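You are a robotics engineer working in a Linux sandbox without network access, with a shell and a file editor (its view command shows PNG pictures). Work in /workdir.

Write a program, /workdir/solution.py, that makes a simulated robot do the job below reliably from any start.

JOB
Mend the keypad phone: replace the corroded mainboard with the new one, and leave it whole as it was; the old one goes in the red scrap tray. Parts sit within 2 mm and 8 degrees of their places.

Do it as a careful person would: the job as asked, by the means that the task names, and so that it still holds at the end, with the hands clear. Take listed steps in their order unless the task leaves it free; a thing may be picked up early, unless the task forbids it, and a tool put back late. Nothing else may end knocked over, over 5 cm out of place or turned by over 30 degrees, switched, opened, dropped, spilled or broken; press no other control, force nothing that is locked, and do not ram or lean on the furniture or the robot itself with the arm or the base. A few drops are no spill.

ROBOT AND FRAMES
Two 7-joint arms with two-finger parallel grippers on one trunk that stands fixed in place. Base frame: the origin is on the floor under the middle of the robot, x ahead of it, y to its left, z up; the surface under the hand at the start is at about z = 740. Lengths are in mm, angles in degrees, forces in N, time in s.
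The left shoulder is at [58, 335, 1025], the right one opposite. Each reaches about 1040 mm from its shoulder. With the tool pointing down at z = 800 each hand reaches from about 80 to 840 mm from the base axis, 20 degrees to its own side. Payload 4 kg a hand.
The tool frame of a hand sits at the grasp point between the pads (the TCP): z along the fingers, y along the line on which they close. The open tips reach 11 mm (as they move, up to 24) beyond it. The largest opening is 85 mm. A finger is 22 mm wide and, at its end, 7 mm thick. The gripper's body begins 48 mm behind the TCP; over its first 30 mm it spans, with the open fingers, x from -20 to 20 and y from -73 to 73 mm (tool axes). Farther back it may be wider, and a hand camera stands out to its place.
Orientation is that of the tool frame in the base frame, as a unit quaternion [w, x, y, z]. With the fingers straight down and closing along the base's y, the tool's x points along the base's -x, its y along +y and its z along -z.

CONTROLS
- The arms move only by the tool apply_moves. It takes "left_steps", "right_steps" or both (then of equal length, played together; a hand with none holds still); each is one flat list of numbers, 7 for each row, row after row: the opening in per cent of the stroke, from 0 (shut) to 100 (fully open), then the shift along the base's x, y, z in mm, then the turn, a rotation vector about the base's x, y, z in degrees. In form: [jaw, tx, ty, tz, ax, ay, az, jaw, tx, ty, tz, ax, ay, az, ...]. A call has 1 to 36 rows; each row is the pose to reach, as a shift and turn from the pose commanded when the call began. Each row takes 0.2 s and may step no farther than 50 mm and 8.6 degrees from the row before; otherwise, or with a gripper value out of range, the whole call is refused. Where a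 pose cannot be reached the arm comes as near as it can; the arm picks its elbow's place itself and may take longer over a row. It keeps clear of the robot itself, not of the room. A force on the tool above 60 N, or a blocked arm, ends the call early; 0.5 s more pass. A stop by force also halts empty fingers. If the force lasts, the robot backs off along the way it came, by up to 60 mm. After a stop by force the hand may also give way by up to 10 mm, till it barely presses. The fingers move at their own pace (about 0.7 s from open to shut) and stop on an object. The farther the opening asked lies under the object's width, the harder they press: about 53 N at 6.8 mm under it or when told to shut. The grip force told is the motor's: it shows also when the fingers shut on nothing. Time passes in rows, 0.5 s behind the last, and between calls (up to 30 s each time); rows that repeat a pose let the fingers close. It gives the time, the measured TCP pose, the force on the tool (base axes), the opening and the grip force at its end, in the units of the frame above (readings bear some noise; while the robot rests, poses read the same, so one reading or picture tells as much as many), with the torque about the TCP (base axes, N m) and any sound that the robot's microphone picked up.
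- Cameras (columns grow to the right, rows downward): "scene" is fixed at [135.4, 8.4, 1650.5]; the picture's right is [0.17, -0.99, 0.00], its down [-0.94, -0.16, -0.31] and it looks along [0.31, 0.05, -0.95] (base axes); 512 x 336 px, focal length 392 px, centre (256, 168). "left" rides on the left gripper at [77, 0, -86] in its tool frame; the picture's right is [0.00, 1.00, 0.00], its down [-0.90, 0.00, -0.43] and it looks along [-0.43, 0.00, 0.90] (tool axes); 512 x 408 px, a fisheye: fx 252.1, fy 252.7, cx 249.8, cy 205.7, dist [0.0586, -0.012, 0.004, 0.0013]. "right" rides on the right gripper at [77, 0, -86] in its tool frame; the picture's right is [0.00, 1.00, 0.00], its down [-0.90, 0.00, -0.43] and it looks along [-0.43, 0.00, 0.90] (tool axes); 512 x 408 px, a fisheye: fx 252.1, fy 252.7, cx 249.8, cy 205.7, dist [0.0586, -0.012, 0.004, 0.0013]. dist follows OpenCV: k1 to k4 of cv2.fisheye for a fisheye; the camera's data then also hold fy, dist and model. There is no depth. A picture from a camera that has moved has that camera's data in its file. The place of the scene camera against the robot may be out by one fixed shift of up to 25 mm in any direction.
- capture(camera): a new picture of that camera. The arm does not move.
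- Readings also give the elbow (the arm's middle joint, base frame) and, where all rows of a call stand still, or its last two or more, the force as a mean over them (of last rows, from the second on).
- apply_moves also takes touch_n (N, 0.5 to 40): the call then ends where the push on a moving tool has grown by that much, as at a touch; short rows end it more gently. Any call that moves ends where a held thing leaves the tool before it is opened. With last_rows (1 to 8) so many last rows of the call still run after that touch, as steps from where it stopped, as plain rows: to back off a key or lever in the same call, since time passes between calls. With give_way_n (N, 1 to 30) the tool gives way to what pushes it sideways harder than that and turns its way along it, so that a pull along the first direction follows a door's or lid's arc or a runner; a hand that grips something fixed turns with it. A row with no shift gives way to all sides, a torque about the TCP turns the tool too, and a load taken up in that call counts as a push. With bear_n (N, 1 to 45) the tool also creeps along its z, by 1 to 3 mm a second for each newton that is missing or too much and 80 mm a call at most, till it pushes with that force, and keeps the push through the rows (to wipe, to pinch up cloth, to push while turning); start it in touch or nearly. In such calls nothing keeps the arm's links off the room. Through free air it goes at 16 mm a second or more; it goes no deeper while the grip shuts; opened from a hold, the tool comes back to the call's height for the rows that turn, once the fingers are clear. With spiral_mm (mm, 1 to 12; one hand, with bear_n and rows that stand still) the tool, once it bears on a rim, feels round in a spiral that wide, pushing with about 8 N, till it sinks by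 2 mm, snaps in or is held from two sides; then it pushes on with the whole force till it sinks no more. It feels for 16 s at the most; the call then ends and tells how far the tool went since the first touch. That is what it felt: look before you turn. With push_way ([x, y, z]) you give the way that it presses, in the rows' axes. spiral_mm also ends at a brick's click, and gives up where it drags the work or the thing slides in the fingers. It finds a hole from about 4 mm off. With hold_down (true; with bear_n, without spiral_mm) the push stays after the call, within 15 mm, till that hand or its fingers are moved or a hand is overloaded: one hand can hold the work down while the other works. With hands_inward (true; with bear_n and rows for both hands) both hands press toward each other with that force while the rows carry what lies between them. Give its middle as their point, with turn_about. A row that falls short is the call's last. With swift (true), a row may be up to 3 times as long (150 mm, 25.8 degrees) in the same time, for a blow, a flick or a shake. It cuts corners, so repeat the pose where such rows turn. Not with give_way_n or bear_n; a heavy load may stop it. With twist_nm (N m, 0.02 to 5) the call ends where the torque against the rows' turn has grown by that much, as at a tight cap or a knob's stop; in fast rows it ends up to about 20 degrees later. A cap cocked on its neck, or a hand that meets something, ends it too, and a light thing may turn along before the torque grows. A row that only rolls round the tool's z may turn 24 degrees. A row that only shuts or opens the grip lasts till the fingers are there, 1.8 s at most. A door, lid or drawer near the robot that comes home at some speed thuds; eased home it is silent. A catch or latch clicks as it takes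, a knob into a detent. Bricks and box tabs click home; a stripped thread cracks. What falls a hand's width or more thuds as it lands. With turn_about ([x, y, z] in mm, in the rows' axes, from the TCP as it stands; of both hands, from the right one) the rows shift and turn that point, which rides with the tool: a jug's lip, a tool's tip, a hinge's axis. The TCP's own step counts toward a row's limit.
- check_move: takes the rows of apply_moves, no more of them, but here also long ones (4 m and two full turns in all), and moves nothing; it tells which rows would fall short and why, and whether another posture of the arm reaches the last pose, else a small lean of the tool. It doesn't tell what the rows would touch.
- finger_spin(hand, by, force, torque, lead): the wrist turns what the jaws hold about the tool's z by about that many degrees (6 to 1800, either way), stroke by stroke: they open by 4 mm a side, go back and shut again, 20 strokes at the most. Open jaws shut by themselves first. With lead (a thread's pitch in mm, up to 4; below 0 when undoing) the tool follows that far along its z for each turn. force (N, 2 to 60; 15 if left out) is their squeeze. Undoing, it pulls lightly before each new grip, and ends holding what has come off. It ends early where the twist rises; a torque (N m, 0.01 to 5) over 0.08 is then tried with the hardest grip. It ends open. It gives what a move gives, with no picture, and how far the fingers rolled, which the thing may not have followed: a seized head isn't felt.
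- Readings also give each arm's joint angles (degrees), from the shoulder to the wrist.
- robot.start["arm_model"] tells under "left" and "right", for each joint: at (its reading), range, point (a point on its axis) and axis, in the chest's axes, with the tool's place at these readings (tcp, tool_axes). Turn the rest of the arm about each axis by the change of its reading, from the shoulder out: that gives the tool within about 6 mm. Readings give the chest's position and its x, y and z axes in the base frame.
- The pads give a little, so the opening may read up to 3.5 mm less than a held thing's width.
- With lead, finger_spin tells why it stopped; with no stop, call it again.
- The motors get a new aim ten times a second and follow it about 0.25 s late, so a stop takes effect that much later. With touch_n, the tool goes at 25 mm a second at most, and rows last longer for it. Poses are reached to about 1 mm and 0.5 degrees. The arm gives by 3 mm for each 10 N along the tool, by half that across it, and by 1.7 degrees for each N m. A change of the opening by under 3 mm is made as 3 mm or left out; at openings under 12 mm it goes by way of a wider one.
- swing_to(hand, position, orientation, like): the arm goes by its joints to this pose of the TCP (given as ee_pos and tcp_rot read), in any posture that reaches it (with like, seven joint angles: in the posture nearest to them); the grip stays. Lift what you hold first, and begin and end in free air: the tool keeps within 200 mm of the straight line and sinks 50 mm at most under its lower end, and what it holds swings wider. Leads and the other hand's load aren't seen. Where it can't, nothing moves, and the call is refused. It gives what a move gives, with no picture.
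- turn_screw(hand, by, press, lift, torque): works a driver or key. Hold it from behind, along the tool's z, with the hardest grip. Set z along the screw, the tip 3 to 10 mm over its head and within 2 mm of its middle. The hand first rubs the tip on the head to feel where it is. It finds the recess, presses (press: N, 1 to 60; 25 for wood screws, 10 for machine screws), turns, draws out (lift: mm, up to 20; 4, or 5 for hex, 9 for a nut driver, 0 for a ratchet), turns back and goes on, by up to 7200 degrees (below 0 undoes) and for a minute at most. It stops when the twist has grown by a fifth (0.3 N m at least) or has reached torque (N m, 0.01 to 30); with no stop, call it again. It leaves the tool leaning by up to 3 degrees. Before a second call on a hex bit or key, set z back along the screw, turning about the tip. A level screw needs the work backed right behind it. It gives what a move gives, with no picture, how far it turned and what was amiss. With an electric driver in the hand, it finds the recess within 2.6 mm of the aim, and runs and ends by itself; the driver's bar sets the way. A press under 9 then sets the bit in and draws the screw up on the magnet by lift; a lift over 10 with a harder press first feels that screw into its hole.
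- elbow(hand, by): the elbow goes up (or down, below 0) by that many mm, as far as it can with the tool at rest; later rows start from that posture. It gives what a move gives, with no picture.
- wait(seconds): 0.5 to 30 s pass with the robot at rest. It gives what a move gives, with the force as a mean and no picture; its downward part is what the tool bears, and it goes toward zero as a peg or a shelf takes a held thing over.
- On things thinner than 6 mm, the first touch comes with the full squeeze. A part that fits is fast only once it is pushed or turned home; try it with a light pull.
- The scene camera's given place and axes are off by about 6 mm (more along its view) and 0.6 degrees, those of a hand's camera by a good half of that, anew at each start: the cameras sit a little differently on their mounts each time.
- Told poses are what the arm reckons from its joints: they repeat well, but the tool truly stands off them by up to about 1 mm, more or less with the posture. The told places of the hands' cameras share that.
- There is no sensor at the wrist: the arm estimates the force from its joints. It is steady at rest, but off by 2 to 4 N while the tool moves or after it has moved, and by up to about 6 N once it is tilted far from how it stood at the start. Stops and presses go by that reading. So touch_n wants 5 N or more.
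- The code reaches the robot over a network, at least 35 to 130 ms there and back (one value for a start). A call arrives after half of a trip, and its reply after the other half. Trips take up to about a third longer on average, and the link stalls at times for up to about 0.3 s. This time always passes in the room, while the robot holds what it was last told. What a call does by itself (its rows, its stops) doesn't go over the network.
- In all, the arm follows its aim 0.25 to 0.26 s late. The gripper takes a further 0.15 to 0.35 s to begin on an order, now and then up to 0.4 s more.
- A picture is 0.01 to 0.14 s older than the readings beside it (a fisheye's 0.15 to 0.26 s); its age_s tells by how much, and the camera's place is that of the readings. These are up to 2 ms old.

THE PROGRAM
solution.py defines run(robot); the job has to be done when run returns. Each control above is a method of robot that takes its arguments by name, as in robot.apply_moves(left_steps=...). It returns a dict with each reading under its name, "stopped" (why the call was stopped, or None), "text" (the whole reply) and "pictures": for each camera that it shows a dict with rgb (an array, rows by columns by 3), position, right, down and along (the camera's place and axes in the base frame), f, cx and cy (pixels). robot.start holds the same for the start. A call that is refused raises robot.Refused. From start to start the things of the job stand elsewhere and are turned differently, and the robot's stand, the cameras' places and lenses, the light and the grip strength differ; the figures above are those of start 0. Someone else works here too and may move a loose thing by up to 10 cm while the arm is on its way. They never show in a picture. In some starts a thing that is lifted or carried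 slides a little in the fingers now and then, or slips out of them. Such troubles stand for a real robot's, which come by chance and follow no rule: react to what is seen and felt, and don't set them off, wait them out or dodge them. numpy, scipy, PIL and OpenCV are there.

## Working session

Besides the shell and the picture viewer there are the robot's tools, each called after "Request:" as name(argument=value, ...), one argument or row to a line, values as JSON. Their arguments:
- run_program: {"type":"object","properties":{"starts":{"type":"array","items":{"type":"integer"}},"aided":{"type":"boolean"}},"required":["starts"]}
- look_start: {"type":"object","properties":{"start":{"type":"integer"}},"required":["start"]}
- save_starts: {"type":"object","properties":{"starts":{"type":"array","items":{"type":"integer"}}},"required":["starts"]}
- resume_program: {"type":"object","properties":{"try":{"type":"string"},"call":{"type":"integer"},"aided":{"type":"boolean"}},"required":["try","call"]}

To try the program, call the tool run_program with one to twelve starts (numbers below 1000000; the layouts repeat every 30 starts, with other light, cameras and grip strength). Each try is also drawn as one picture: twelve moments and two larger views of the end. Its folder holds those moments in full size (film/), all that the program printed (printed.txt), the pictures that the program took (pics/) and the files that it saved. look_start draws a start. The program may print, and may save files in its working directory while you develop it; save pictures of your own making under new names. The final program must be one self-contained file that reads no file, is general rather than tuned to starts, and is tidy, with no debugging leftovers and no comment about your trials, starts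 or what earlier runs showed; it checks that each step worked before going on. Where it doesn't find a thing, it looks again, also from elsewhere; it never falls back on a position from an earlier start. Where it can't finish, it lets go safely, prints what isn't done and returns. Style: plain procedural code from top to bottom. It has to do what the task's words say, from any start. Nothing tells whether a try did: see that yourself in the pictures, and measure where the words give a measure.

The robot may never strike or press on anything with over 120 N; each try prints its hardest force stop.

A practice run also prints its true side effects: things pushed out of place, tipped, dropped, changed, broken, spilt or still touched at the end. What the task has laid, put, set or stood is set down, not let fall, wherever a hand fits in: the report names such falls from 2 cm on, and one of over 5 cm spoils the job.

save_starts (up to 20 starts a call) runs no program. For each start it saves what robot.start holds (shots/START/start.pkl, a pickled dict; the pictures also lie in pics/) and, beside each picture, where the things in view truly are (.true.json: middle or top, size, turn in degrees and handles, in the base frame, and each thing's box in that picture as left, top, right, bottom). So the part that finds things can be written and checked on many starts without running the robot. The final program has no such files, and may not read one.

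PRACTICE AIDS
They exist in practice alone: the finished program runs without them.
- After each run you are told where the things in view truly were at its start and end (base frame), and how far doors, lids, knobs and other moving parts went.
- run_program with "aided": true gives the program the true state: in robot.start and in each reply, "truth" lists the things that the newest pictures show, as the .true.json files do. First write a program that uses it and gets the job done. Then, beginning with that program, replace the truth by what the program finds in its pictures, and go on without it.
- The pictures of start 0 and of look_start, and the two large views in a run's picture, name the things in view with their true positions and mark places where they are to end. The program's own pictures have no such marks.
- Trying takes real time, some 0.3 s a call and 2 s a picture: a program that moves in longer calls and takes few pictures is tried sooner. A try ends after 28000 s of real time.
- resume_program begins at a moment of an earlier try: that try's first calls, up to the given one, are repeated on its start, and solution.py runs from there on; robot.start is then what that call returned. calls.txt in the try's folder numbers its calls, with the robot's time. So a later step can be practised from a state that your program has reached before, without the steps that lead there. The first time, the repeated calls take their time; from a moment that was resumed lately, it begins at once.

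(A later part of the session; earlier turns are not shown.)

Request:
run_program(
  starts=[0,1,2,26],
  aided=true,
)

```text
start 0: the program ran to its end; ended at 403 s after 274 calls; force stops 0; side effects: none; picture: runs/037_start0/film.png
truly, at the start (base frame, mm): new mainboard middle [485.0, 0.0, 756.0], turned -90.0 degrees; front shell middle [430.0, 115.0, 763.0], turned -90.0 degrees; mid frame middle [430.0, 115.0, 769.0], turned -90.0 degrees; battery cover middle [405.0, 115.0, 777.0], turned -90.0 degrees; camera cover middle [467.0, 115.0, 777.0], turned -90.0 degrees; red scrap tray top [385.0, -120.0, 750.0], turned -90.0 degrees; scrap tray middle [385.0, -120.0, 755.0], turned -90.0 degrees; phone vice middle [430.0, 115.0, 754.0], turned -90.0 degrees; grey work board middle [430.0, 115.0, 747.0], turned -90.0 degrees; keypad phone leaflet middle [722.0, 77.0, 873.0], turned -95.0 degrees
truly, at the end (base frame, mm): new mainboard middle [486.0, 1.0, 756.0], turned -90.0 degrees; shield lid middle [398.0, 254.0, 748.0], turned -89.0 degrees; small camera middle [371.0, 205.0, 750.0], turned -62.0 degrees; slim battery middle [455.0, 319.0, 749.0], turned -90.0 degrees; ringer middle [397.0, 312.0, 749.0], turned -90.0 degrees; front shell middle [432.0, 119.0, 763.0], turned -89.0 degrees; mid frame middle [493.0, 239.0, 752.0], turned -90.0 degrees; battery cover middle [535.0, 329.0, 750.0], turned -90.0 degrees; camera cover middle [405.0, 400.0, 750.0], turned -90.0 degrees; corroded mainboard middle [432.0, 119.0, 768.0], turned -89.0 degrees; red scrap tray top [386.0, -119.0, 750.0], turned -90.0 degrees; scrap tray middle [386.0, -119.0, 755.0], turned -90.0 degrees; phone vice middle [432.0, 119.0, 754.0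], turned -89.0 degrees; grey work board middle [431.0, 116.0, 747.0], turned -90.0 degrees; keypad phone leaflet middle [722.0, 77.0, 873.0], turned -95.0 degrees
mid frame, fit the ringer, fit the battery, fit the camera cover, fit the battery cover.
   403 end

start 1: the program ran to its end; ended at 768 s after 515 calls; force stops 0; side effects: none; picture: runs/037_start1/film.png
truly, at the start (base frame, mm): new mainboard middle [435.0, 50.0, 756.0], turned -90.0 degrees; front shell middle [380.0, 165.0, 763.0], turned -90.0 degrees; mid frame middle [380.0, 165.0, 769.0], turned -90.0 degrees; battery cover middle [355.0, 165.0, 777.0], turned -90.0 degrees; camera cover middle [417.0, 165.0, 777.0], turned -90.0 degrees; red scrap tray top [335.0, -70.0, 750.0], turned -90.0 degrees; scrap tray middle [335.0, -70.0, 755.0], turned -90.0 degrees; keypad phone leaflet middle [700.0, 119.0, 873.0], turned -95.0 degrees; phone vice middle [380.0, 165.0, 754.0], turned -90.0 degrees; grey work board middle [380.0, 165.0, 747.0], turned -90.0 degrees
truly, at the end (base frame, mm): front shell middle [382.0, 167.0, 763.0], turned -89.0 degrees; mid frame middle [382.0, 167.0, 769.0], turned -89.0 degrees; battery cover middle [356.0, 167.0, 777.0], turned -89.0 degrees; camera cover middle [419.0, 168.0, 777.0], turned -89.0 degrees; corroded mainboard middle [336.0, -70.0, 752.0], turned -90.0 degrees; red scrap tray top [336.0, -69.0, 750.0], turned -90.0 degrees; phone vice middle [382.0, 167.0, 754.0], turned -89.0 degrees; grey work board middle [381.0, 166.0, 747.0], turned -90.0 degrees; scrap tray middle [336.0, -69.0, 755.0], turned -90.0 degrees; keypad phone leaflet middle [700.0, 119.0, 873.0], turned -95.0 degrees
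61
The phone has its new board and is whole again; the old board lies in the scrap tray.
   768 end

start 2: the program ran to its end; ended at 846 s after 549 calls; force stops 0; side effects: none; picture: runs/037_start2/film.png
truly, at the start (base frame, mm): new mainboard middle [485.0, 50.0, 756.0], turned -90.0 degrees; front shell middle [430.0, 165.0, 763.0], turned -90.0 degrees; mid frame middle [430.0, 165.0, 769.0], turned -90.0 degrees; battery cover middle [405.0, 165.0, 777.0], turned -90.0 degrees; camera cover middle [467.0, 165.0, 777.0], turned -90.0 degrees; red scrap tray top [385.0, -70.0, 750.0], turned -90.0 degrees; scrap tray middle [385.0, -70.0, 755.0], turned -90.0 degrees; phone vice middle [430.0, 165.0, 754.0], turned -90.0 degrees; grey work board middle [430.0, 165.0, 747.0], turned -90.0 degrees; keypad phone leaflet middle [725.0, 239.0, 873.0], turned -89.0 degrees
truly, at the end (base frame, mm): small camera middle [479.0, 170.0, 771.0], turned -88.0 degrees; slim battery middle [455.0, 369.0, 749.0], turned -90.0 degrees; ringer middle [459.0, 169.0, 776.0], turned -88.0 degrees; front shell middle [433.0, 169.0, 763.0], turned -89.0 degrees; mid frame middle [433.0, 169.0, 769.0], turned -89.0 degrees; battery cover middle [534.0, 380.0, 750.0], turned -90.0 degrees; camera cover middle [405.0, 450.0, 750.0], turned -90.0 degrees; corroded mainboard middle [386.0, -69.0, 752.0], turned -90.0 degrees; red scrap tray top [386.0, -69.0, 750.0], turned -90.0 degrees; phone vice middle [433.0, 169.0, 754.0], turned -89.0 degrees; grey work board middle [431.0, 166.0, 747.0], turned -90.0 degrees; keypad phone leaflet middle [725.0, 239.0, 873.0], turned -89.0 degrees; scrap tray middle [386.0, -69.0, 755.0], turned -90.0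 degrees
 Not done: fit the ringer, fit the battery, fit the camera cover, fit the battery cover.
   846 end

start 26: the program ran to its end; ended at 290 s after 208 calls; force stops 0; side effects: none; picture: runs/037_start26/film.png
truly, at the start (base frame, mm): new mainboard middle [535.0, 50.0, 756.0], turned -90.0 degrees; front shell middle [480.0, 165.0, 763.0], turned -90.0 degrees; mid frame middle [480.0, 165.0, 769.0], turned -90.0 degrees; battery cover middle [455.0, 165.0, 777.0], turned -90.0 degrees; camera cover middle [517.0, 165.0, 777.0], turned -90.0 degrees; red scrap tray top [435.0, -70.0, 750.0], turned -90.0 degrees; scrap tray middle [435.0, -70.0, 755.0], turned -90.0 degrees; phone vice middle [480.0, 165.0, 754.0], turned -90.0 degrees; grey work board middle [480.0, 165.0, 747.0], turned -90.0 degrees; keypad phone leaflet middle [765.0, 240.0, 873.0], turned -86.0 degrees
truly, at the end (base frame, mm): new mainboard middle [536.0, 52.0, 756.0], turned -90.0 degrees; small camera middle [591.0, 289.0, 759.0], turned -90.0 degrees; slim battery middle [506.0, 369.0, 749.0], turned -90.0 degrees; ringer middle [449.0, 363.0, 749.0], turned -90.0 degrees; front shell middle [544.0, 289.0, 751.0], turned -90.0 degrees; mid frame middle [544.0, 289.0, 757.0], turned -90.0 degrees; battery cover middle [587.0, 379.0, 750.0], turned -90.0 degrees; camera cover middle [457.0, 450.0, 750.0], turned -90.0 degrees; red scrap tray top [436.0, -68.0, 750.0], turned -90.0 degrees; scrap tray middle [436.0, -68.0, 755.0], turned -90.0 degrees; phone vice middle [482.0, 169.0, 754.0], turned -89.0 degrees; grey work board middle [481.0, 167.0, 747.0], turned -90.0 degrees
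mid frame, fit the ringer, fit the battery, fit the camera cover, fit the battery cover.
   290 end
```

```bash
cd /workdir; cat > dev/lg.sh <<'E'
#!/bin/bash
# short log: drop ordinary looks, picks and releases
for r in "$@"; do echo "== $r"; grep -av "look.* ok .*tilt 0$" runs/$r/log.txt | grep -av "^ *[0-9]* *\(release\|picked\)" | cut -c1-${W:-400} | head -${N:-40}; done
E
chmod +x dev/lg.sh; W=560 dev/lg.sh 037_start1 037_start2;  W=560 N=14 dev/lg.sh 037_start0 037_start26
```

```text
== 037_start1
    25 calibrated q 1.00 [-0.6  0.3  4.   0.3 -0.2 -0.2] [379.8 164.4 757.8  -0.1   0.    0. ] err  -0.2  -0.6 z -0.2 yaw -0.1 tilt 0
<1N 0.50Nm r0.2 z37.5>{pop}<2N 0.13Nm r-0.7 z39.9>    56      picked battery cover touch nan grip [ 0.5  0.  22.5] tips 2.1 op 54.0 g 40.0 q 1.00
<-1N -0.06Nm r0.2 z37.7>{pop}<2N -0.11Nm r-0.7 z39.7><0N -0.22Nm r-1.1 z40.7>    97      picked camera cover touch nan grip [ 0.1  0.  22.7] tips 2.3 op 54.0 g 40.3 q 1.00
<1N 0.11Nm r-8.1 z25.4><1N 0.18Nm r-8.1 z25.4><2N 0.54Nm r-8.3 z25.4>{pop}<2N 0.44Nm r-8.9 z25.6><1N 0.52Nm r-8.9 z25.7><3N 0.47Nm r-9.6 z26.4><3N 0.46Nm r-9.6 z26.4><2N 0.57Nm r-10.0 z26.5><2N 0.71Nm r-10.6 z26.6><2N 0.74Nm r-10.7 z26.7><4N 0.47Nm r-11.8 z27.3> levered
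<-1N -0.09Nm r-0.1 z28.6><-1N 0.06Nm r-0.6 z29.2><-2N 0.06Nm r-0.8 z30.5>   225      picked mid frame touch nan grip [ 0.5  0.  23.3] tips 2.9 op 54.0 g 39.8 q 1.00
   366      wiggle new board [-0.1 -0.1  1.3] -> [0.2 0.4 0.1] F [3.4, 2.0, 2.2]
   379      home new board True proud 0.11
   415      wiggle small camera [0.4 0.4 0.5] -> [-0.   0.3  0.3] F [1.3, 2.1, 4.9]
   428      home small camera True proud -0.09
   460      wiggle shield lid [0.5 0.3 0.9] -> [-0.2  0.5  1. ] F [0.6, -0.1, 5.0]
   473      wiggle shield lid [-0.  -0.9  1. ] -> [-0.3 -0.   0.7] F [2.1, 0.3, 5.4]
   486      home shield lid True proud 0.01
   519      wiggle mid frame [ 0.6 -0.2  5.2] -> [0.1 0.5 3.4] F [0.4, 2.8, 1.8]
   530      wiggle mid frame [-0.5 -0.9  5.1] -> [-0.5  0.   3.7] F [-0.3, 3.4, 2.5]
   540      wiggle mid frame [0.2 0.5 1.7] -> [-0.3  0.5  1.7] F [0.9, -0.2, 4.6]
[16.0 7N] [15.8 11N] [15.7 16N] [15.6 21N] [15.5 23N] [15.3 28N] [15.2 33N] {snap}[14.3 35N snap]    562      home mid frame True proud 1.21
   595      wiggle ringer [ 0.2 -0.1 -0.1] -> [-0.1 -0.1 -0.2] F [0.7, -0.5, 5.1]
   608      home ringer True proud 0.01
   640      wiggle battery [-0.2  0.4 -0. ] -> [-0.3  0.2  0.1] F [1.3, 2.1, 2.6]
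   652      home battery True proud 0.01
   688      wiggle camera cover [ 0.6 -0.2  0.9] -> [ 0.2 -0.2  0.9] F [0.6, -0.5, 5.4]
[24.6 8N] [24.4 13N] {snap}[23.2 16N snap]    703      home camera cover True proud 1.81
   737      wiggle battery cover [-0.3  0.2  5.7] -> [-0.4  0.   5.6] F [0.7, -0.5, 2.9]
   750      wiggle battery cover [0.1 0.5 0.9] -> [-0.4  0.3  0.9] F [0.7, 1.0, 6.1]
[24.4 8N] [24.2 13N] [24.1 18N] {snap}[22.9 19N snap]    766      home battery cover True proud 1.61
The phone has its new board and is whole again; the old board lies in the scrap tray.
   768 end
== 037_start2
    26 calibrated q 1.00 [ 0.3 -0.  -0.9 -0.3  0.3 -0. ] [430.3 164.2 757.9   0.2   0.    0. ] err   0.3  -0.8 z -0.1 yaw  0.2 tilt 0
<-3N 0.09Nm r0.0 z37.3><-6N 0.15Nm r0.0 z37.3>{pop}<0N 0.03Nm r-1.1 z41.1>    59      picked battery cover touch nan grip [-0.2  0.  22.3] tips 1.8 op 53.9 g 47.4 q 1.00
<-2N 0.34Nm r0.1 z37.0><-6N 0.35Nm r0.1 z37.0>{pop}<1N 0.03Nm r-1.0 z40.6>   100      picked camera cover touch nan grip [ 0.2  0.  22. ] tips 1.5 op 53.9 g 46.8 q 1.00
<3N -0.07Nm r-7.9 z24.5><-1N 0.14Nm r-8.0 z24.5>{pop}<-1N 0.42Nm r-8.3 z24.7><-1N 0.59Nm r-8.4 z24.7><-0N 0.69Nm r-8.6 z24.8><-1N 0.78Nm r-8.8 z24.9><-0N 0.81Nm r-8.9 z24.9><1N 0.50Nm r-10.0 z25.6><-1N 0.58Nm r-10.2 z25.7><-1N 0.84Nm r-10.4 z25.8><1N 0.79Nm r-10.7 z25.9><2N 0.93Nm r-11.6 z26.2><0N 0.45Nm r-12.9 z26.4> levered
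<-0N 0.05Nm r0.1 z28.5><-1N -0.09Nm r-0.5 z29.8><-1N 0.12Nm r-0.8 z31.1>   234      picked mid frame touch nan grip [-0.1  0.  23.3] tips 2.8 op 53.9 g 46.5 q 1.00
The shield lid: the fingers did not get hold of it.
   392      wiggle new board [-0.  -0.1  0.8] -> [-0.1 -0.  -0.7] F [2.0, 0.7, -0.4]
   406      home new board True proud -0.13
   443      wiggle small camera [ 0.3 -0.4  0.1] -> [-0.2  0.1  0. ] F [0.4, -0.3, 3.5]
   456      home small camera True proud -0.43
   488      wiggle shield lid [ 0.2 -0.2  0.5] -> [0.  0.3 0.5] F [2.0, 2.0, 3.5]
   502      home shield lid True proud -0.13
   534      wiggle mid frame [ 0.7 -0.2  1. ] -> [-0.2 -0.2  1.1] F [0.8, 0.4, 2.9]
[15.8 2N] [15.5 6N] [15.4 10N] [15.1 15N] [15.0 17N] {snap}[14.5 22N snap]    554      home mid frame True proud 0.87
   587      wiggle ringer [ 0.4 -0.7  1.3] -> [0.3 0.2 1.3] F [-1.0, 1.5, 1.3]
   596      wiggle ringer [0.4 0.9 1.3] -> [-0.8  0.4  1.4] F [-1.1, 0.2, 2.4]
   606      wiggle ringer [-0.2 -0.2  1.2] -> [-0.9  0.3  1.3] F [1.8, 1.8, 3.7]
   612 v064 look ringer        ok s 0.96 q 1.00 d [-6.2 -0.5 -2. ] lvl 15.0 err   0.2  -1.5 z -0.1 yaw -1.4 tilt 14
The ringer: it lay askew and is taken anew.
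   671      wiggle ringer [-0.2 -0.1  1.3] -> [-0.1  0.1  1.3] F [0.7, 0.8, 2.1]
   681      wiggle ringer [0.1 0.2 1.2] -> [0.  0.2 1.2] F [1.5, 1.8, 2.9]
   692      wiggle ringer [ 0.6 -0.1  1.3] -> [0.2 0.2 1.3] F [1.2, 1.7, 3.3]
   697 v069 look ringer        ok s 0.96 q 1.00 d [-3.3 -0.1  0.1] lvl 15.0 err   0.1  -1.1 z -0.1 yaw -0.3 tilt 10
The ringer: it lay askew and is taken anew.
   756      wiggle ringer [0.2 0.1 1.3] -> [-0.2  0.4  1.3] F [0.7, 0.5, 2.4]
   765      wiggle ringer [0.1 0.2 1.3] -> [-0.2  0.5  1.2] F [1.9, 1.0, 2.1]
   777      wiggle ringer [0.2 0.3 1.1] -> [-0.3  0.4  1.1] F [0.0, 0.0, 3.6]
   783 v074 look ringer        ok s 0.94 q 1.00 d [-6.6  0.3  0.6] lvl 15.0 err  -0.1  -0.8 z -1.1 yaw  0.2 tilt 5
The ringer: it lay askew and is taken anew.
   842      wiggle ringer [ 0.1 -0.4 -0.3] -> [ 0.2 -0.5 -0.4] F [1.6, 2.3, 2.8]
Stopped: the ringer could not be brought to its place. Not done: fit the ringer, fit the battery, fit the camera cover, fit the battery cover.
   846 end
== 037_start0
    26 calibrated q 1.00 [ 0.6  3.3 -0.2 -0.2  0.2 -0.1] [430.1 114.3 757.5   0.1   0.    0. ] err   0.1  -0.7 z -0.5 yaw  0.1 tilt 0
<0N 0.55Nm r0.0 z37.4>{pop}<2N 0.41Nm r-0.7 z39.8>    56      picked battery cover touch nan grip [ 0.4  0.  22.4] tips 1.9 op 53.9 g 51.7 q 1.00
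<0N 0.48Nm r-0.0 z38.0><-3N 0.83Nm r-0.1 z38.0><-5N 0.81Nm r-0.1 z38.0>{pop}<0N -0.01Nm r-1.7 z41.5>   100      picked camera cover touch nan grip [-0.1  0.  22.9] tips 2.4 op 53.9 g 51.4 q 1.00
<3N 0.46Nm r-7.8 z24.5><2N 0.68Nm r-7.9 z24.5><2N 0.72Nm r-7.9 z24.5>{pop}<3N 0.99Nm r-8.3 z24.7><1N 0.79Nm r-8.4 z25.0><1N 1.08Nm r-8.6 z25.0><0N 1.05Nm r-9.3 z25.7><1N 0.89Nm r-9.5 z25.8><0N 1.20Nm r-9.9 z25.9><1N 1.27Nm r-10.2 z26.0><0N 1.32Nm r-10.3 z26.1><2N 1.21Nm r-11.0 z26.5> levered
<-0N 0.31Nm r-0.1 z29.0><-2N 0.39Nm r-0.1 z29.6><-2N 0.15Nm r-0.9 z31.1>   225      picked mid frame touch nan grip [-0.   0.  23.6] tips 3.1 op 53.9 g 51.9 q 1.00
The small camera: it slipped out of the fingers.
   292 v033 look small camera  NO s 0.04 q 0.00 d [ 2.4  5.3 -0. ] lvl -12.3 err  29.2   4.5 z -0.8 yaw -28.0 tilt 0
The small camera is not where it was; searching.
The small camera: the fingers did not get hold of it.
The small camera: the fingers did not get hold of it.
The small camera: the fingers did not get hold of it.
The small camera: the fingers did not get hold of it.
The small camera: the fingers did not get hold of it.
The small camera: the fingers did not get hold of it.
== 037_start26
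    25 calibrated q 1.00 [ 4.5  0.6 -7.2  0.2 -0.  -0.1] [479.4 164.  758.4  -0.3   0.    0. ] err  -0.6  -1.0 z  0.4 yaw -0.3 tilt 0
<-1N 0.37Nm r0.2 z37.8><-7N 0.51Nm r0.1 z37.8>{pop}<-1N 0.23Nm r-1.1 z41.1>    58      picked battery cover touch nan grip [-0.3  0.  22.8] tips 2.4 op 54.1 g 36.9 q 1.00
<0N 0.33Nm r0.0 z37.9><-2N 0.44Nm r-0.1 z37.9>{pop}<-0N 0.08Nm r-1.1 z41.0>   100      picked camera cover touch nan grip [-0.3  0.  22.9] tips 2.5 op 54.1 g 36.7 q 1.00
<2N 0.41Nm r-8.0 z24.1>{pop}<0N 0.55Nm r-8.1 z24.2><0N 1.16Nm r-8.3 z24.2><0N 0.93Nm r-8.4 z24.2><0N 1.10Nm r-8.5 z24.3><0N 1.23Nm r-8.9 z24.3>{pop}<2N 0.40Nm r-10.7 z26.1>{snap} levered
<-0N 0.36Nm r-0.3 z29.1><-1N 0.35Nm r-0.6 z29.4><-3N 0.40Nm r-0.6 z30.2><-0N 0.30Nm r-1.7 z32.6>   230      picked mid frame touch nan grip [ 0.2  0.  24. ] tips 3.6 op 54.4 g 36.7 q 1.00
   246 v027 look shield lid    NO s 0.01 q 0.00 d [ 3.5  2.3 -0. ] lvl 9.0 no truth
The shield lid is not where it was; searching.
   250 v029 look shield lid    NO s 0.60 q 0.50 d [-0.6  1.8 -1. ] lvl -4.3 no truth
   256 v030 look shield lid    NO s 0.35 q 0.45 d [ 0.6  3.6 -3.1] lvl -12.3 no truth
   257 v031 look shield lid    NO s 0.35 q 0.48 d [ 14.5 -11.2  -1.1] lvl -4.3 no truth
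   261 v033 look shield lid    NO s 0.43 q 0.40 d [ 0.4  2.1 -0.7] lvl -4.3 no truth
   263 v034 look shield lid    NO s 0.62 q 0.32 d [-3.9  0.9 -1.2] lvl -12.3 no truth
   264 v035 look shield lid    NO s 0.37 q 0.28 d [-7.4 11.6 -1.5] lvl -4.3 no truth
   272 v038 look shield lid    NO s 0.38 q 0.49 d [ 0.1  4.1 -3.4] lvl -12.3 no truth
```

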